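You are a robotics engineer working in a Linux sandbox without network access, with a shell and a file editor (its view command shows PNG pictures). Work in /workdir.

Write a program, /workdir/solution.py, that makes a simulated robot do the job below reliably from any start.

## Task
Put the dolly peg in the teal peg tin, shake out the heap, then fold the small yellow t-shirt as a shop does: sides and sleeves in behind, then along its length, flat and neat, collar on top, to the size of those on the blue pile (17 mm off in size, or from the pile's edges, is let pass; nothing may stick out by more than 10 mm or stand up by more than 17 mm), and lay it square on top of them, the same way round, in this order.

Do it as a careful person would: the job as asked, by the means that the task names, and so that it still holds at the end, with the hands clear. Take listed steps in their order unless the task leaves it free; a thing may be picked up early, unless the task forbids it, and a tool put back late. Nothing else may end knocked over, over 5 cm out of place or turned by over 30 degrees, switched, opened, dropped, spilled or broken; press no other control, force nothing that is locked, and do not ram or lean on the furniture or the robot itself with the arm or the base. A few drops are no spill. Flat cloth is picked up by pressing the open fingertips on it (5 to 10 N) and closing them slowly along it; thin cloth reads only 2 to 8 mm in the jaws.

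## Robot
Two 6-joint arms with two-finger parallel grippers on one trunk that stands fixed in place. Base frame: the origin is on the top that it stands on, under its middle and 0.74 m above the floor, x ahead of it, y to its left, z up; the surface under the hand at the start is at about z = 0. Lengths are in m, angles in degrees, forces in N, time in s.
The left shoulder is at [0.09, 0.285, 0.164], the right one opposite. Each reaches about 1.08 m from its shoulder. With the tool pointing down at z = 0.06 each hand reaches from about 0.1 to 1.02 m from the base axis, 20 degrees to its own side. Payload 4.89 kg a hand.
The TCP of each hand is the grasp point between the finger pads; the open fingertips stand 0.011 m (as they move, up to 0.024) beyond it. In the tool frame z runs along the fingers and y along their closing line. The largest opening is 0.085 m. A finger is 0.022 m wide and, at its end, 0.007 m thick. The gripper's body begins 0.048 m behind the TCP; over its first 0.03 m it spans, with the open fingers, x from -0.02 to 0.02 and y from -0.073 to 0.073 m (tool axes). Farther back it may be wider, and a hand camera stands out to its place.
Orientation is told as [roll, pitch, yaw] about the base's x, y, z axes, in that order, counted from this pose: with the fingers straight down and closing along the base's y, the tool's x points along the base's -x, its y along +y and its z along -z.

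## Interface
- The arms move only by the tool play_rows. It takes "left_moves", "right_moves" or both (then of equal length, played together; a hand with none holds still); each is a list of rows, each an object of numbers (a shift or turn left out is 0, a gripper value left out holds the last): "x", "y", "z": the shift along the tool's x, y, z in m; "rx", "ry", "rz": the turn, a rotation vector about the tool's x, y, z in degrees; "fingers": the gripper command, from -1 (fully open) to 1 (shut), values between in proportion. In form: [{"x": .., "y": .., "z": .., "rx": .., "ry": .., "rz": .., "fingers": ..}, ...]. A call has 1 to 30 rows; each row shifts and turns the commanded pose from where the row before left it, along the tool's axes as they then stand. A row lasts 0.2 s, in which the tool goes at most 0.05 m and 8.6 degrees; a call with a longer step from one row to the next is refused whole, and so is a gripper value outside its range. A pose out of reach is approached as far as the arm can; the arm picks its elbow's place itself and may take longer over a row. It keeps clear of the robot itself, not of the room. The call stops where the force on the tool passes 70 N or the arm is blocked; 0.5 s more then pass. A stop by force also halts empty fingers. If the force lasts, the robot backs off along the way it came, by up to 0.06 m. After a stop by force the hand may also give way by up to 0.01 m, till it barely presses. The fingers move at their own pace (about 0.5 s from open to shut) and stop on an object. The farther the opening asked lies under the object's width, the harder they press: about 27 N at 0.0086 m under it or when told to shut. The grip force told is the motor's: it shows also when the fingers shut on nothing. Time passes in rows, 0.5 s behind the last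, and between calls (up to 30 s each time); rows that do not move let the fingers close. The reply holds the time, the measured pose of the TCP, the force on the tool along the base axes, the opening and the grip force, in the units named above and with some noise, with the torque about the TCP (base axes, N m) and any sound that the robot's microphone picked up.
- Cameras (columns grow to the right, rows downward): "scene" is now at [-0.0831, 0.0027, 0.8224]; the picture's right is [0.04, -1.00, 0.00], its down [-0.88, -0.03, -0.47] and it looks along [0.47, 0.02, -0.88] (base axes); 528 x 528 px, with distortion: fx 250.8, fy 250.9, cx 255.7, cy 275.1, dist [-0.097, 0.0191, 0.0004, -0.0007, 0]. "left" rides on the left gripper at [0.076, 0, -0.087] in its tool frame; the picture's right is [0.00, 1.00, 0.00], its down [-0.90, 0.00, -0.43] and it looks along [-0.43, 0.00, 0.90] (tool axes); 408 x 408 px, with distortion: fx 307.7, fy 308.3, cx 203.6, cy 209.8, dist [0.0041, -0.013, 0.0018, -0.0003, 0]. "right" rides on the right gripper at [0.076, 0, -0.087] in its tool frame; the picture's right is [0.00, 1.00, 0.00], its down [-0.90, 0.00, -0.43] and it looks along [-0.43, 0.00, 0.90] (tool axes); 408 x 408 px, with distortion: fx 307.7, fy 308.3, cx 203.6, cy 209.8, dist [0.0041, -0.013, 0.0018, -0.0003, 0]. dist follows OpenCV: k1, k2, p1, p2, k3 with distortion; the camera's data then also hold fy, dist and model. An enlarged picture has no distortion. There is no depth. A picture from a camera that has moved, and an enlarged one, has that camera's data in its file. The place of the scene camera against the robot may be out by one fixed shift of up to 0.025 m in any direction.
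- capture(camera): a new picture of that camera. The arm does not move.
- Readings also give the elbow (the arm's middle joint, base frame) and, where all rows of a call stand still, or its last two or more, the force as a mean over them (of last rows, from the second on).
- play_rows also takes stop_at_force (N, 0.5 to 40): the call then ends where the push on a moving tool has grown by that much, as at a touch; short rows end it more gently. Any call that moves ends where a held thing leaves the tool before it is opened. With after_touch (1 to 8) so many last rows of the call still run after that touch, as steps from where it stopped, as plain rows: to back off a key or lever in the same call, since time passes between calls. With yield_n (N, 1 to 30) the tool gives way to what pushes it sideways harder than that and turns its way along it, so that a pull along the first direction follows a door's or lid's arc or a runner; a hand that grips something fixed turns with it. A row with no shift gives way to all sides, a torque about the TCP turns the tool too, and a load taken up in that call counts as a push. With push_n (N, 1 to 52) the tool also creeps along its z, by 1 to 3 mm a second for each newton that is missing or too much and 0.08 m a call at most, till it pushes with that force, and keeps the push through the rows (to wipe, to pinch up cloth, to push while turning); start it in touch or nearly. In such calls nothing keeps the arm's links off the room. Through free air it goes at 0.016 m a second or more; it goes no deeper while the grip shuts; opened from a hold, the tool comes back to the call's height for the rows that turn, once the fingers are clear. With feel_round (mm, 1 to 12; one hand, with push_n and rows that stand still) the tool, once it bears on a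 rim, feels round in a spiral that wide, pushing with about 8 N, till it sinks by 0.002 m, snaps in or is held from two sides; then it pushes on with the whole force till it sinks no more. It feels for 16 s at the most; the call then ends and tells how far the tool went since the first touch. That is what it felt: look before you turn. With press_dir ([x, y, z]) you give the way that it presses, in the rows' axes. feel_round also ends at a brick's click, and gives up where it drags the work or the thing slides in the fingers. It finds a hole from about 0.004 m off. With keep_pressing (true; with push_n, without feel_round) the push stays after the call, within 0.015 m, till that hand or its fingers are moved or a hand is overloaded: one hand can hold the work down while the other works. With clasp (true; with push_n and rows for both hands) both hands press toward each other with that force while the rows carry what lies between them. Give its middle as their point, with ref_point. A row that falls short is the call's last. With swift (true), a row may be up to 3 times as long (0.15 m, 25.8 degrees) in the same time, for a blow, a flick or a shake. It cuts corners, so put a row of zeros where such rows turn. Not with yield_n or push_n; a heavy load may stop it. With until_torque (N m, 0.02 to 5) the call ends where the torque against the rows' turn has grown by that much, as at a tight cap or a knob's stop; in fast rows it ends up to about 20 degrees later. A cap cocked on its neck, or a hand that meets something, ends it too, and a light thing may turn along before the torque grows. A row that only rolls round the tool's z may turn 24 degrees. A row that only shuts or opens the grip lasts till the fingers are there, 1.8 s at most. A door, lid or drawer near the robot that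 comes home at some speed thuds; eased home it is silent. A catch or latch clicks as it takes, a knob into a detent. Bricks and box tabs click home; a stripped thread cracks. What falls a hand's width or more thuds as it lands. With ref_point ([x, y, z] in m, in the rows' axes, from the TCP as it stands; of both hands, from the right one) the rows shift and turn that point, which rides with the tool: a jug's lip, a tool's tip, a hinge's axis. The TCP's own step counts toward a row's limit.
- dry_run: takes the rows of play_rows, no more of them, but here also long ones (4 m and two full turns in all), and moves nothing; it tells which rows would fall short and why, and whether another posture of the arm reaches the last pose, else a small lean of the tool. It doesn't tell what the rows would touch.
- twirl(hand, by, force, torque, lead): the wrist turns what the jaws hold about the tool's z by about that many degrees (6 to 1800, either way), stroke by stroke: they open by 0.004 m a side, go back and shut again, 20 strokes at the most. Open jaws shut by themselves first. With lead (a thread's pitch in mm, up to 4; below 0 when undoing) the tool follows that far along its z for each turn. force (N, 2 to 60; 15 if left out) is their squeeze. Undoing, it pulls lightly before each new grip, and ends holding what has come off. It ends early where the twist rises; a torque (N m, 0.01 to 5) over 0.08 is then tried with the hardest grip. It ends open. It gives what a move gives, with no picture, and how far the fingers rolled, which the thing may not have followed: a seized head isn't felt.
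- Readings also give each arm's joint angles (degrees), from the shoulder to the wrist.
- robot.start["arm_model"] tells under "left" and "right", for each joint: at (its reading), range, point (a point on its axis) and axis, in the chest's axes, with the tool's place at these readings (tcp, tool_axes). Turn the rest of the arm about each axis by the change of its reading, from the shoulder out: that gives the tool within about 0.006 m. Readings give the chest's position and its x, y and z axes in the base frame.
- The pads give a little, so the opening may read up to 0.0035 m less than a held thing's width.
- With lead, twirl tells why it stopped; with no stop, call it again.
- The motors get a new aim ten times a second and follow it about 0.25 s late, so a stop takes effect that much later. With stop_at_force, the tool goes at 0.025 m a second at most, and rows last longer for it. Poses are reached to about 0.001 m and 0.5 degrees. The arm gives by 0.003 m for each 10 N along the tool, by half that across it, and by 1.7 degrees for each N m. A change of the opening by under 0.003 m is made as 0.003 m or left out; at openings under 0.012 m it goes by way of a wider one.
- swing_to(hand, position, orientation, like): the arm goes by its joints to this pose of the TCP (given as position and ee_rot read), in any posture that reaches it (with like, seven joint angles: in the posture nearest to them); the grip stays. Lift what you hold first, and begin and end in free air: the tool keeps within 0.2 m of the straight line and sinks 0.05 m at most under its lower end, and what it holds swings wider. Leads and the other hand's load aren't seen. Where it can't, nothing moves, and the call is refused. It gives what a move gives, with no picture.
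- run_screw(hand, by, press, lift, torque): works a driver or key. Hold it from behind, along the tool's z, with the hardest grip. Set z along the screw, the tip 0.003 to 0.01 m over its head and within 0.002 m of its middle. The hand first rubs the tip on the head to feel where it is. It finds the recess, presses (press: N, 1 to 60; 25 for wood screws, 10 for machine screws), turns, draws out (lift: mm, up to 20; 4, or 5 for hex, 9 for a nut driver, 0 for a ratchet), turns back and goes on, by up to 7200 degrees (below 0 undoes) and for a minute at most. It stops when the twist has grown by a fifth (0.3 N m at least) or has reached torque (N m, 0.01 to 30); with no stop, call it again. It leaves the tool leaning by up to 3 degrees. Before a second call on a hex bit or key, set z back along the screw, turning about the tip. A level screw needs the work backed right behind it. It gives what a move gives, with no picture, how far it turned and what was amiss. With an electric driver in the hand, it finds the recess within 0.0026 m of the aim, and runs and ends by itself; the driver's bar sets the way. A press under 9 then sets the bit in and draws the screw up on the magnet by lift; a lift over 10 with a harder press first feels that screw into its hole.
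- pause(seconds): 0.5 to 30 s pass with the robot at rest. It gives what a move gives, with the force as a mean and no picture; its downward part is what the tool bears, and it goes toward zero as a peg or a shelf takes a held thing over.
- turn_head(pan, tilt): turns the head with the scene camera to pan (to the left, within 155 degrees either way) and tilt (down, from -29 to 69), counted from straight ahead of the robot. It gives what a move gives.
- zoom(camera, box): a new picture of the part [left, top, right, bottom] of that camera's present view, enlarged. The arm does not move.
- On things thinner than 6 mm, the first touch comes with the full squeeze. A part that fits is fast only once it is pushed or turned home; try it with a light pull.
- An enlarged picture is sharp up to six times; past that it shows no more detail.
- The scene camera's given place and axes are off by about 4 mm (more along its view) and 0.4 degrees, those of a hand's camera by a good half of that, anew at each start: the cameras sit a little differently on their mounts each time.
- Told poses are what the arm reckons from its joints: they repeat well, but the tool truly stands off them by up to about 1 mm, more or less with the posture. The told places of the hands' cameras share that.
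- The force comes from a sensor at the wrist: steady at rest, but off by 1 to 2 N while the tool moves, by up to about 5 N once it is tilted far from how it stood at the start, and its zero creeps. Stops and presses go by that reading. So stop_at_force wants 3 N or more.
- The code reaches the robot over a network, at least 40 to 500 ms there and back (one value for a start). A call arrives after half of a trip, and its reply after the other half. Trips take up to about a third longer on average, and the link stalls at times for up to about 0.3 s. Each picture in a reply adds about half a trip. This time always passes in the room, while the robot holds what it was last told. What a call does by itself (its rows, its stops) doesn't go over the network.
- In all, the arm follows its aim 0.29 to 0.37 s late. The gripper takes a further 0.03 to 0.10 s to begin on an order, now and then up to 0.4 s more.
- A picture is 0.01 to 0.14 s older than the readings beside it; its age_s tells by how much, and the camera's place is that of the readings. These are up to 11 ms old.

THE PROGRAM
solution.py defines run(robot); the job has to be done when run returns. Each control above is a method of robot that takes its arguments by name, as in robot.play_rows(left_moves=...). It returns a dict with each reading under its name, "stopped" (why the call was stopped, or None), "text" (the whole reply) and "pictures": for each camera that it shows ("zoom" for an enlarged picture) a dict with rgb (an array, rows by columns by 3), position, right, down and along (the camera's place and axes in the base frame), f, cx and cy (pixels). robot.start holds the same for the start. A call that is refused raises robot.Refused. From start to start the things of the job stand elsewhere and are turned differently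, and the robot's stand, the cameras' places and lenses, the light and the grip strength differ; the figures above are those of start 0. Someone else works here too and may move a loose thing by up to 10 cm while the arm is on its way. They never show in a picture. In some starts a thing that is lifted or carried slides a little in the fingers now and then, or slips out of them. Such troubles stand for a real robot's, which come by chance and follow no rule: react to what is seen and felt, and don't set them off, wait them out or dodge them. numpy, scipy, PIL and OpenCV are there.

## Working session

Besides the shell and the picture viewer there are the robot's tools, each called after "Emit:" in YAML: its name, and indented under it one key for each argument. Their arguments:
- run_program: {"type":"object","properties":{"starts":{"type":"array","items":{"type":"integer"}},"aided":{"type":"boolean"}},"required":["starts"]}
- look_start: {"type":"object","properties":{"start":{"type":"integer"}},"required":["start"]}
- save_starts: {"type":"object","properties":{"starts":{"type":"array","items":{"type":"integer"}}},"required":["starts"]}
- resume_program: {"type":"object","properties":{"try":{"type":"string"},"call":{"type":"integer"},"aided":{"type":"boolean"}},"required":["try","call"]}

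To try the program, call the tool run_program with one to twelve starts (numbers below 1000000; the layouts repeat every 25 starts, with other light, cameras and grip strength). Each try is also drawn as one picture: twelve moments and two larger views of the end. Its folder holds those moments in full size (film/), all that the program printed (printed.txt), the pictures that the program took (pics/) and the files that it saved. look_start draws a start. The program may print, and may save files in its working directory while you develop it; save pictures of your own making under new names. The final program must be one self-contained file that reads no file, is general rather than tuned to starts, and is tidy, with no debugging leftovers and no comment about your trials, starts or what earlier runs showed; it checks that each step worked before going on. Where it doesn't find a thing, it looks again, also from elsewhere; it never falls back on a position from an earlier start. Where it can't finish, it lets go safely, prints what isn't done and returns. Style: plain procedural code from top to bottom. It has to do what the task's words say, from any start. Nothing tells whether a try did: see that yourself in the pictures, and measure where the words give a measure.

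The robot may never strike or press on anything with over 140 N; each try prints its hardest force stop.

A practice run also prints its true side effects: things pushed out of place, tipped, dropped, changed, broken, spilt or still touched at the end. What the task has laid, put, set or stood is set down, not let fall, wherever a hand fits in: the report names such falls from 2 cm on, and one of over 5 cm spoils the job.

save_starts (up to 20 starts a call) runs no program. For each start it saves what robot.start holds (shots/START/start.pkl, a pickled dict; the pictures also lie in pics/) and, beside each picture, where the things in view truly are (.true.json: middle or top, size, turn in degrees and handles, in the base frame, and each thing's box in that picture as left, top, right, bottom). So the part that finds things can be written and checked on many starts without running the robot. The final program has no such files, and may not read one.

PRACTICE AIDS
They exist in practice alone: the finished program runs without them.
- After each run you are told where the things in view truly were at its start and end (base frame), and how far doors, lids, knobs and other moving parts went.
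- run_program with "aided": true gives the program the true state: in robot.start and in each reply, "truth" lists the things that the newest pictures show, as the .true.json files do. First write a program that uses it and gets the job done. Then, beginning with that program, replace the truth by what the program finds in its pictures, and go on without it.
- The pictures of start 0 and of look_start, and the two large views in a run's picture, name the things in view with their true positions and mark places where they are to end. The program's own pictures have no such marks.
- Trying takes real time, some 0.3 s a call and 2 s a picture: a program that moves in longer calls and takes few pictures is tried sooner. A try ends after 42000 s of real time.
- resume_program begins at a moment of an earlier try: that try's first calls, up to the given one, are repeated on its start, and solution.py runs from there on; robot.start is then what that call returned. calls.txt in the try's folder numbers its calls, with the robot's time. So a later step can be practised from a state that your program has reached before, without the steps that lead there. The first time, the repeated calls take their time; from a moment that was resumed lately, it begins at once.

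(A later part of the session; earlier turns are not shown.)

```bash
cd /workdir && cat > tl.py <<'EOF'
import sys,glob,re
num=lambda d:int(d.split('start')[-1].split('_')[0])
for d in sorted(glob.glob(f'runs/{sys.argv[1]}_*'),key=num):
    if len(sys.argv)>2 and str(num(d)) not in sys.argv[2:]: continue
    t=0; out=[]
    for l in open(d+'/log.txt'):
        m=re.match(r'\s+t=([\d.]+)',l)
        if m:
            t=float(m[1])
            if 'stopped' in l and 'as was asked' not in l: out.append('[STOP@%d %s]'%(t,l[l.index('stopped'):][11:70]))
        elif l.startswith('=='): out.append('%s@%d'%(l.split()[1],t))
        elif l.startswith(('TROUBLE','FAILED','REDO')): out.append('[%s]'%l.strip()[:50])
        elif l.startswith('SEEN'): out.append('<%s %s>'%(l.split()[1],l.split()[3]))
        elif l.startswith('GRIP'): out.append('g'+'/'.join('%d'%round(1e4*float(x)) for x in re.findall(r', ([\d.]+)\)[,\]]',l)))
        elif l.startswith('splay'): out.append('s%s,h%s'%(l.split()[1],l.split()[3]))
        elif l.startswith('{'): out.append(re.sub(r"[' ]",'',l.strip()))
    print(num(d),' '.join(out))
EOF
python3 tl.py 025
```

```text
12 {w:0.046,early:0.004,pitch:1,pat:0,cap:330} hoist@24 spread@56 g44 g36 open@104 g36/36 <open 0.68> first@138 g32/36 <once 0.64> second@161 s0,h0 g24/24 <strip 0.71> hem@181 s6,h0 g36/48 pile@218 <packet 0.85> [FAILED the hands cannot reach all the way to the p] hoist@224 spread@252 g44 g36 spread@298 g36 g32 [FAILED late]
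13 {w:0.04,early:0.004,pitch:1,pat:1,cap:330} [TROUBLE the peg is not in the fingers] hoist@42 spread@71 g41 g49 spread@118 g29 g64 spread@166 g49 g41 spread@212 g35 g35 spread@262 g35 g43 spread@309 g43 g35 [FAILED late]
14 {w:0.046,early:0.004,pitch:1,pat:1,cap:330} hoist@26 spread@59 g35 g40 spread@110 g40 g35 spread@153 g35 g32 open@199 g35/29 <open 0.62> first@228 g40/40 [STOP@251 row 19 (right hand): the force on the tool passed its limit] [TROUBLE stopped in row 19 (right hand): the force ] spread@257 g35 g40 open@301 g40/35 open@328 g35/32 [TROUBLE a pose was out of reach] [FAILED late]
15 {w:0.046,early:0.004,pitch:0.7,pat:0,cap:330} hoist@24 spread@52 g35 g24 open@96 g28/35 open@133 g28/35 <open 0.72> first@164 g32/46 <once 0.48> second@191 s0,h0 g24/28 <strip 0.68> hem@210 s6,h0 g28/32 pile@247 <packet 0.69> s3,h26 g0/59 g18 g63 <end 0.59>
16 {w:0.046,early:0.004,pitch:1,pat:0,cap:330} hoist@28 spread@60 g45 g32 open@106 g35/35 open@139 g32/32 <open 0.69> first@175 g45/35 [STOP@195 row 19 (right hand): the force on the tool passed its limit] [TROUBLE stopped in row 19 (right hand): the force ] open@201 g32/32 [TROUBLE a pose was out of reach] hoist@229 g32 spread@268 g40 g48 open@313 g35/35 [FAILED late]
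17 {w:0.046,early:0.004,pitch:0.7,pat:1,cap:330} hoist@27 spread@60 g48 g35 spread@107 g35 g32 spread@152 g35 g45 spread@197 g35 [STOP@229 row 3 (left hand): the held thing left the tool; the comman] [STOP@230 row 1 (left hand): the held thing left the tool; the comman] [TROUBLE stopped in row 1 (left hand): the held thi] hoist@232 g32 spread@273 g29 [STOP@297 row 13 (left hand): the force on the tool passed its limit ] [TROUBLE stopped in row 13 (left hand): the force o] hoist@299 g29 spread@342 g35 g32 [FAILED late]
18 {w:0.046,early:0.004,pitch:0.7,pat:0,cap:330} hoist@31 spread@66 g40 g32 open@114 g40/36 [TROUBLE a pose was out of reach] hoist@140 g40 spread@182 g43 g36 open@233 g36/36 [TROUBLE a pose was out of reach] hoist@268 g36 spread@309 g43 g36 [FAILED late]
19 {w:0.046,early:0.012,pitch:0.7,pat:0,cap:330} hoist@28 spread@62 g40 g32 spread@113 g36 g36 open@161 g36/32 open@189 g36/36 [TROUBLE a pose was out of reach] hoist@211 g40 spread@255 g44 g32 open@303 g36/40 [FAILED late]
20 {w:0.046,early:0.012,pitch:0.7,pat:0,cap:330} hoist@25 spread@53 g36 g36 open@103 g40/36 open@129 g32/32 <open 0.70> first@157 g32/40 [STOP@179 row 19 (right hand): the force on the tool passed its limit] [TROUBLE stopped in row 19 (right hand): the force ] spread@186 g40 g36 open@232 g36/32 open@259 g32/32 <open 0.69> first@286 g40/36 [STOP@305 row 19 (right hand): the force on the tool passed its limit] [TROUBLE stopped in row 19 (right hand): the force ] open@311 g36/32 [TROUBLE a pose was out of reach] [FAILED late]
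21 {w:0.046,early:0.004,pitch:1,pat:1,cap:330} hoist@26 spread@59 g32 g36 open@108 g32/36 open@137 g36/32 <open 0.65> first@170 g43/43 [STOP@194 row 19 (right hand): the force on the tool passed its limit] [TROUBLE stopped in row 19 (right hand): the force ] open@200 g36/36 [TROUBLE a pose was out of reach] hoist@227 g36 spread@269 g40 g32 open@314 g29/40 [FAILED late]
22 {w:0.046,early:0.012,pitch:1,pat:0,cap:330} hoist@37 spread@71 g40 g36 open@126 g36/36 open@155 g40/32 <open 0.63> first@191 g40/43 [STOP@213 row 19 (right hand): the force on the tool passed its limit] [TROUBLE stopped in row 19 (right hand): the force ] spread@220 g43 g36 open@266 g29/36 <open 0.65> first@303 g40/49 <once 0.64> second@333 s0,h0 g23/29 <strip 0.69> hem@361 s6,h0 g40/36 pile@397 <packet 0.70> s3,h26 g23/72 g29 g29 [FAILED the fingers do not get hold of the cloth]
23 {w:0.046,early:0.012,pitch:1,pat:1,cap:330} hoist@26 spread@59 g41 g32 spread@109 g32 g43 open@152 g32/28 open@180 g32/36 <open 0.69> first@213 g36/41 [STOP@236 row 19 (right hand): the force on the tool passed its limit] [TROUBLE stopped in row 19 (right hand): the force ] spread@243 g41 g41 open@293 g36/36 open@321 g36/41 [FAILED late]
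```

```bash
cd /workdir && python3 vm.py 025 'fit|trail' 0.55 13 17 18; for k in 18 19 14; do grep -B3 -m1 'TROUBLE a pose' runs/025_start$k/log.txt | cut -c1-330; done; grep -B4 -m1 'TROUBLE the peg' runs/025_start13/log.txt | cut -c1-220
```

```text
(1320, 1771, 3)
  t=130.8 l [0.4984, 0.1604, 0.4184] [0, 0, -100] w=0.0040 F=[-0.4, -0.6, -0.3] r [0.4415, -0.1604, 0.4177] [0, 0, 80] w=0.0036 F=[0.7, 0.0, -0.4] 
  t=133.0 l [0.5014, 0.1791, 0.418] [0, 0, -100] w=0.0040 F=[-0.5, -2.5, 0.0] r [0.4384, -0.1788, 0.418] [0, 0, 80] w=0.0036 F=[0.7, 2.0, -1.1] stopped in row 6 (left hand): the force on the tool changed by as much as was asked; the commanded pose now lies on the row's line, as far along as the tool got
  t=138.8 l [0.3783, 0.2508, 0.0462] [25, 0, -100] w=0.0036 F=[0.7, -0.6, -0.3] r [0.3172, -0.1016, 0.0334] [-25, 0, 80] w=0.0036 F=[0.8, 0.5, 0.5]  left hand out of reach, approached as far as the arm can: row 21 (row 21: the arm would meet the robot's body; short by 0.013 m and 0.0 degrees)
TROUBLE a pose was out of reach
  t=202.4 l [0.5, 0.1757, 0.4181] [0, 0, -100] w=0.0036 F=[-0.5, -0.5, 0.2] r [0.439, -0.1757, 0.4175] [0, 0, 80] w=0.0032 F=[0.1, -0.1, -0.7] 
  t=204.5 l [0.5043, 0.1938, 0.4179] [0, 0, -100] w=0.0036 F=[-1.0, -2.9, -0.6] r [0.4358, -0.1942, 0.4179] [0, 0, 80] w=0.0032 F=[0.2, 2.6, -0.5] stopped in row 5 (right hand): the force on the tool changed by as much as was asked; the commanded pose now lies on the row's line, as far along as the tool got
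  t=209.9 l [0.3812, 0.2548, 0.0466] [25, 0, -100] w=0.0036 F=[-0.7, -0.8, 0.4] r [0.3158, -0.1264, 0.0328] [-25, 0, 80] w=0.0032 F=[0.3, 1.3, 0.2]  left hand out of reach, approached as far as the arm can: row 21 (row 21: the arm would meet the robot's body; short by 0.013 m and 0.0 degrees)
TROUBLE a pose was out of reach
  t=341.7 l [0.4416, 0.1701, 0.4179] [0, 0, -80] w=0.0035 F=[0.5, 0.1, -0.1] r [0.5008, -0.173, 0.4186] [0, 0, 100] w=0.0032 F=[0.0, 0.6, 0.0]  stops so far: 1, the hardest at 70 N
  t=343.9 l [0.4361, 0.1938, 0.4174] [0, 0, -80] w=0.0035 F=[0.6, -2.3, -0.2] r [0.5029, -0.1935, 0.4175] [0, 0, 100] w=0.0032 F=[-0.3, 3.6, -0.2] stopped in row 6 (left hand): the force on the tool changed by as much as was asked; the commanded pose now lies on the row's line, as far along as the tool got stops so far: 1, the h
  t=348.7 l [0.3011, 0.22, 0.0518] [25, 0, -80] w=0.0035 F=[0.2, -0.6, 1.3] r [0.3545, -0.1646, 0.0488] [-25, 0, 100] w=0.0032 F=[0.1, 2.8, 0.3]  left hand out of reach, approached as far as the arm can: row 19 (row 19: the arm would meet the robot's body; short by 0.013 m and 0.0 degrees) stops so far: 1, the hardest at 70 N
TROUBLE a pose was out of reach
hover (array([ 0.01595781, -0.10765807,  0.008     ]), 152.52556610107422) (array([ 0.01455   , -0.10664999,  0.008     ]), 153.43494415283203)
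  t=10.5 r [0.034, -0.1127, 0.0712] [-11, 22, -32] w=0.0357 F=[0.1, 0.5, 1.2] 
  t=12.7 r [0.0347, -0.1122, 0.0453] [-11, 22, -32] w=0.0360 F=[0.3, 1.6, 1.9] stopped in row 1 (right hand): the force on the tool changed by as much as was asked; the commanded pose now lies on the row's line, as far a
  t=14.1 r [0.0347, -0.1122, 0.0452] [-11, 22, -32] w=0.0000 F=[-0.1, 0.8, 0.9] 
TROUBLE the peg is not in the fingers
```

View /workdir/tmp/a.png

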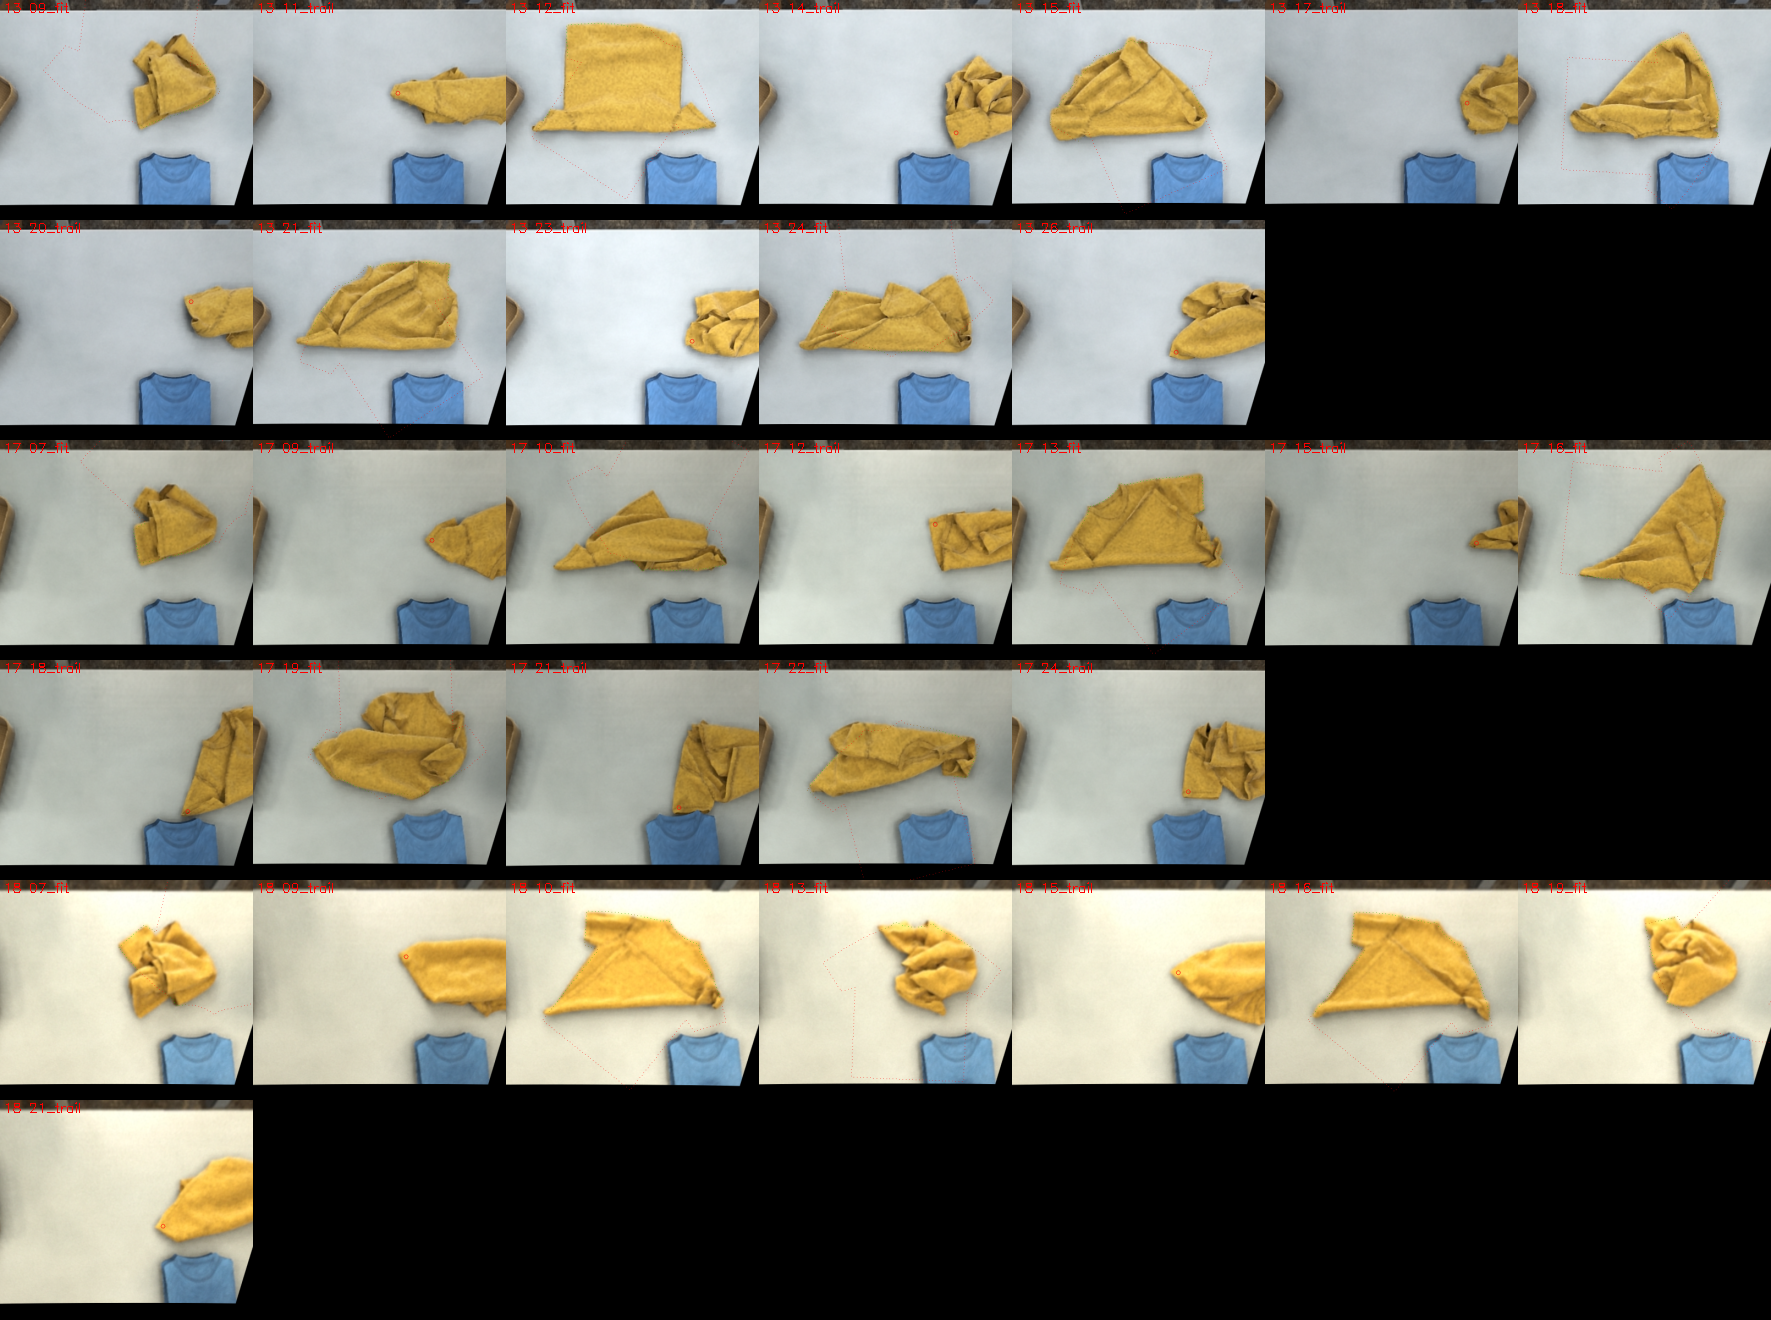

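```bash
cd /workdir && wc -l *.py && cat p1_motion.py
```

```text
   169 core.py
    19 data14.py
    46 dev.py
   126 e.py
    82 fit.py
    51 ghost.py
   144 lib.py
    14 look.py
    69 mock.py
    14 mont.py
   188 p1_motion.py
   173 p2_sight.py
    92 p3_shirt.py
   372 p4_cloth.py
   165 p5_peg.py
    10 pegrun.py
    18 scan.py
  1162 solution.py
    17 tl.py
    17 tools_m.py
    28 vis.py
    26 vm.py
  3002 total
import numpy as np
import cv2
from scipy import ndimage, spatial
from scipy.spatial.transform import Rotation

HANDS = ('left', 'right')
SIDE = {'left': 1, 'right': -1}
OTHER = {'left': 'right', 'right': 'left'}
OPEN = 0.085
TIP = 0.023         # from the TCP to the ends of the nearly shut fingers
WRIST = 0.265       # from the fingertips to the wrist
NOW = {'reply': None, 'aim': {}, 'mount': {}}


class Trouble(Exception):
    """A step did not go as planned."""


# ---------------------------------------------------------------- plane geometry

def unit(v):
    return np.asarray(v, float) / max(np.linalg.norm(v), 1e-9)


def heading(degrees):
    return np.array([np.cos(np.radians(degrees)), np.sin(np.radians(degrees))])


def bearing(v):
    return float(np.degrees(np.arctan2(v[1], v[0])))


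def wrapped(degrees):
    return (degrees + 180) % 360 - 180


def frame_of(pose):
    """A pose is (x, y, direction of the collar). Rows: across the shirt (u) and down its length (v)."""
    return np.array([heading(pose[2] - 90), -heading(pose[2])])


def on_table(pose, uv):
    return np.asarray(pose[:2]) + np.asarray(uv, float) @ frame_of(pose)


def on_shirt(pose, xy):
    return (np.asarray(xy, float) - pose[:2]) @ frame_of(pose).T


# ---------------------------------------------------------------- moving the hands

def stance(xy, z, yaw, width, lean=(0.0, 0.0)):
    """Place of the fingertips, yaw, lean (degrees, toward where the fingers point) and opening."""
    return np.array([xy[0], xy[1], z, yaw, lean[0], lean[1], width], float)


def varied(s, xy=None, z=None, yaw=None, width=None, lean=None):
    return stance(s[:2] if xy is None else xy, s[2] if z is None else z, s[3] if yaw is None else yaw,
                  s[6] if width is None else width, s[4:6] if lean is None else lean)


def tool_axes(s):
    turn = Rotation.from_rotvec([s[5], -s[4], 0], degrees=True) * Rotation.from_euler('z', s[3], degrees=True)
    return turn.as_matrix() * [-1, 1, -1]


def heard(reply):
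    if 'left_position' in reply:
        NOW['reply'] = reply
    return reply


def opening(hand):
    return NOW['reply'][hand + '_grip_width']


def stance_of(tip, axes, width):
    lean = np.degrees(np.arccos(np.clip(-axes[2, 2], -1, 1))) * unit(axes[:2, 2])
    yaw = bearing(-(Rotation.from_rotvec([-lean[1], lean[0], 0], degrees=True).as_matrix() @ axes)[:2, 0])
    return stance(tip, tip[2], yaw, width, lean)


def leaning(xy, z, yaw, pitch, roll, width):
    """Stance whose tool is pitched about its closing line and then rolled about the level line through the jaws."""
    return stance_of(np.r_[xy, z], Rotation.from_euler('ZXY', [yaw, roll, pitch], degrees=True).as_matrix() * [-1, 1, -1], width)


def standing(hand):
    """The hand's stance now; the orientation last asked for is kept where the reading agrees with it."""
    axes = Rotation.from_euler('xyz', NOW['reply'][hand + '_ee_rot'], degrees=True).as_matrix() * [-1, 1, -1]
    s, aim = stance_of(NOW['reply'][hand + '_position'] + TIP * axes[:, 2], axes, opening(hand)), NOW['aim'].get(hand)
    if aim is not None:
        s[6] = aim[6]
        if not NOW['reply'].get('stopped') and abs(wrapped(aim[3] - s[3])) + np.linalg.norm(aim[4:6] - s[4:6]) < 2:
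            s[3:6] = aim[3:6]
    return s


def arm_heading(hand, s):
    wrist = s[:2] - WRIST * tool_axes(s)[:2, 2] - [0.06, 0.42 * SIDE[hand]]
    return bearing(wrist) + SIDE[hand] * np.degrees(np.arcsin(min(0.127 / np.linalg.norm(wrist), 1)))


def wrist_roll(hand, s):
    return wrapped(s[3] - arm_heading(hand, s))


def easy_yaw(hand, xy, yaw):
    """That yaw or its opposite, whichever rolls the wrist less."""
    return yaw if abs(wrist_roll(hand, stance(xy, 0, yaw, 0))) <= 90 else yaw + 180


def fingers(width):
    return float(np.clip(1 - 2 * width / OPEN, -1, 1))


def row_between(a, b):
    before, after = tool_axes(a), tool_axes(b)
    shift = before.T @ (b[:3] - a[:3] - TIP * (after[:, 2] - before[:, 2]))
    return np.r_[shift, Rotation.from_matrix(before.T @ after).as_rotvec(degrees=True)]


def rows_along(ways, step, turn):
    """Rows that take the hands through their stances in time with each other."""
    rows = {hand: [] for hand in ways}
    last = {hand: standing(hand) for hand in ways}
    for index in range(max(len(way) for way in ways.values())):
        legs, count = {}, 1
        for hand, way in ways.items():
            a, b = last[hand].copy(), way[min(index, len(way) - 1)].copy()
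            a[3], b[3] = (arm_heading(hand, s) + wrist_roll(hand, s) for s in (a, b))
            parts = np.array([row_between(a + (b - a) * k / 4, a + (b - a) * (k + 1) / 4) for k in range(4)])
            size = max(np.linalg.norm(parts[:, :3], axis=1).max() / step, np.linalg.norm(parts[:, 3:], axis=1).max() / turn)
            count = max(count, int(np.ceil(4 * size)))
            legs[hand], last[hand] = (a, b), b
        for hand, (a, b) in legs.items():
            for k in range(count):
                row = row_between(a + (b - a) * k / count, a + (b - a) * (k + 1) / count)
                rows[hand].append(dict(zip(('x', 'y', 'z', 'rx', 'ry', 'rz'), np.round(row, 6).tolist())))
            if abs(b[6] - a[6]) > 0.0005:
                rows[hand][-count]['fingers'] = fingers(b[6])
    return rows


def play(robot, rows, **options):
    reply = heard(robot.play_rows(**{hand + '_moves': r for hand, r in rows.items()}, **options))
    trace(reply, rows)
    return reply


def move(robot, ways, step=0.048, turn=8.2, **options):
    """Takes the hands along their ways and makes sure that they arrived."""
    rows = rows_along(ways, step, turn)
    total = len(next(iter(rows.values())))
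    for first in range(0, total, 30):
        reply = play(robot, {hand: r[first:first + 30] for hand, r in rows.items()}, **options)
        if reply['stopped'] or 'out of reach' in reply['text']:
            for hand in ways:
                NOW['aim'].pop(hand, None)
            if 'stop_at_force' in options and 'as was asked' in (reply['stopped'] or ''):
                return
            raise Trouble(reply['stopped'] or 'a pose was out of reach')
    for hand, way in ways.items():
        NOW['aim'][hand] = way[-1].copy()
        if np.linalg.norm(standing(hand)[:3] - way[-1][:3]) > 0.02:
            raise Trouble('the %s hand did not get where it was sent' % hand)


def in_reach(robot, ways):
    rows = rows_along(ways, 0.3, 60)
    text = robot.dry_run(**{hand + '_moves': r for hand, r in rows.items()})['text']
    say('   dry:', text[:170].replace('\n', ' '))
    return 'every row is in reach' in text


def over(hand, goal, clear=0.08):
    """A way through free air: up, across and down to the goal."""
    start = standing(hand)
    return [varied(start, z=max(start[2], clear)), varied(goal, z=max(goal[2], clear)), goal]


def parked(hand):
    return stance((0.42, 0.48 * SIDE[hand]), 0.25, 0, OPEN)


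def travel(robot, goals, clear=0.08):
    """Brings hands to their goals; one that has no goal gets out of the way."""
    move(robot, {hand: over(hand, goals.get(hand, parked(hand)), clear) for hand in HANDS})
```

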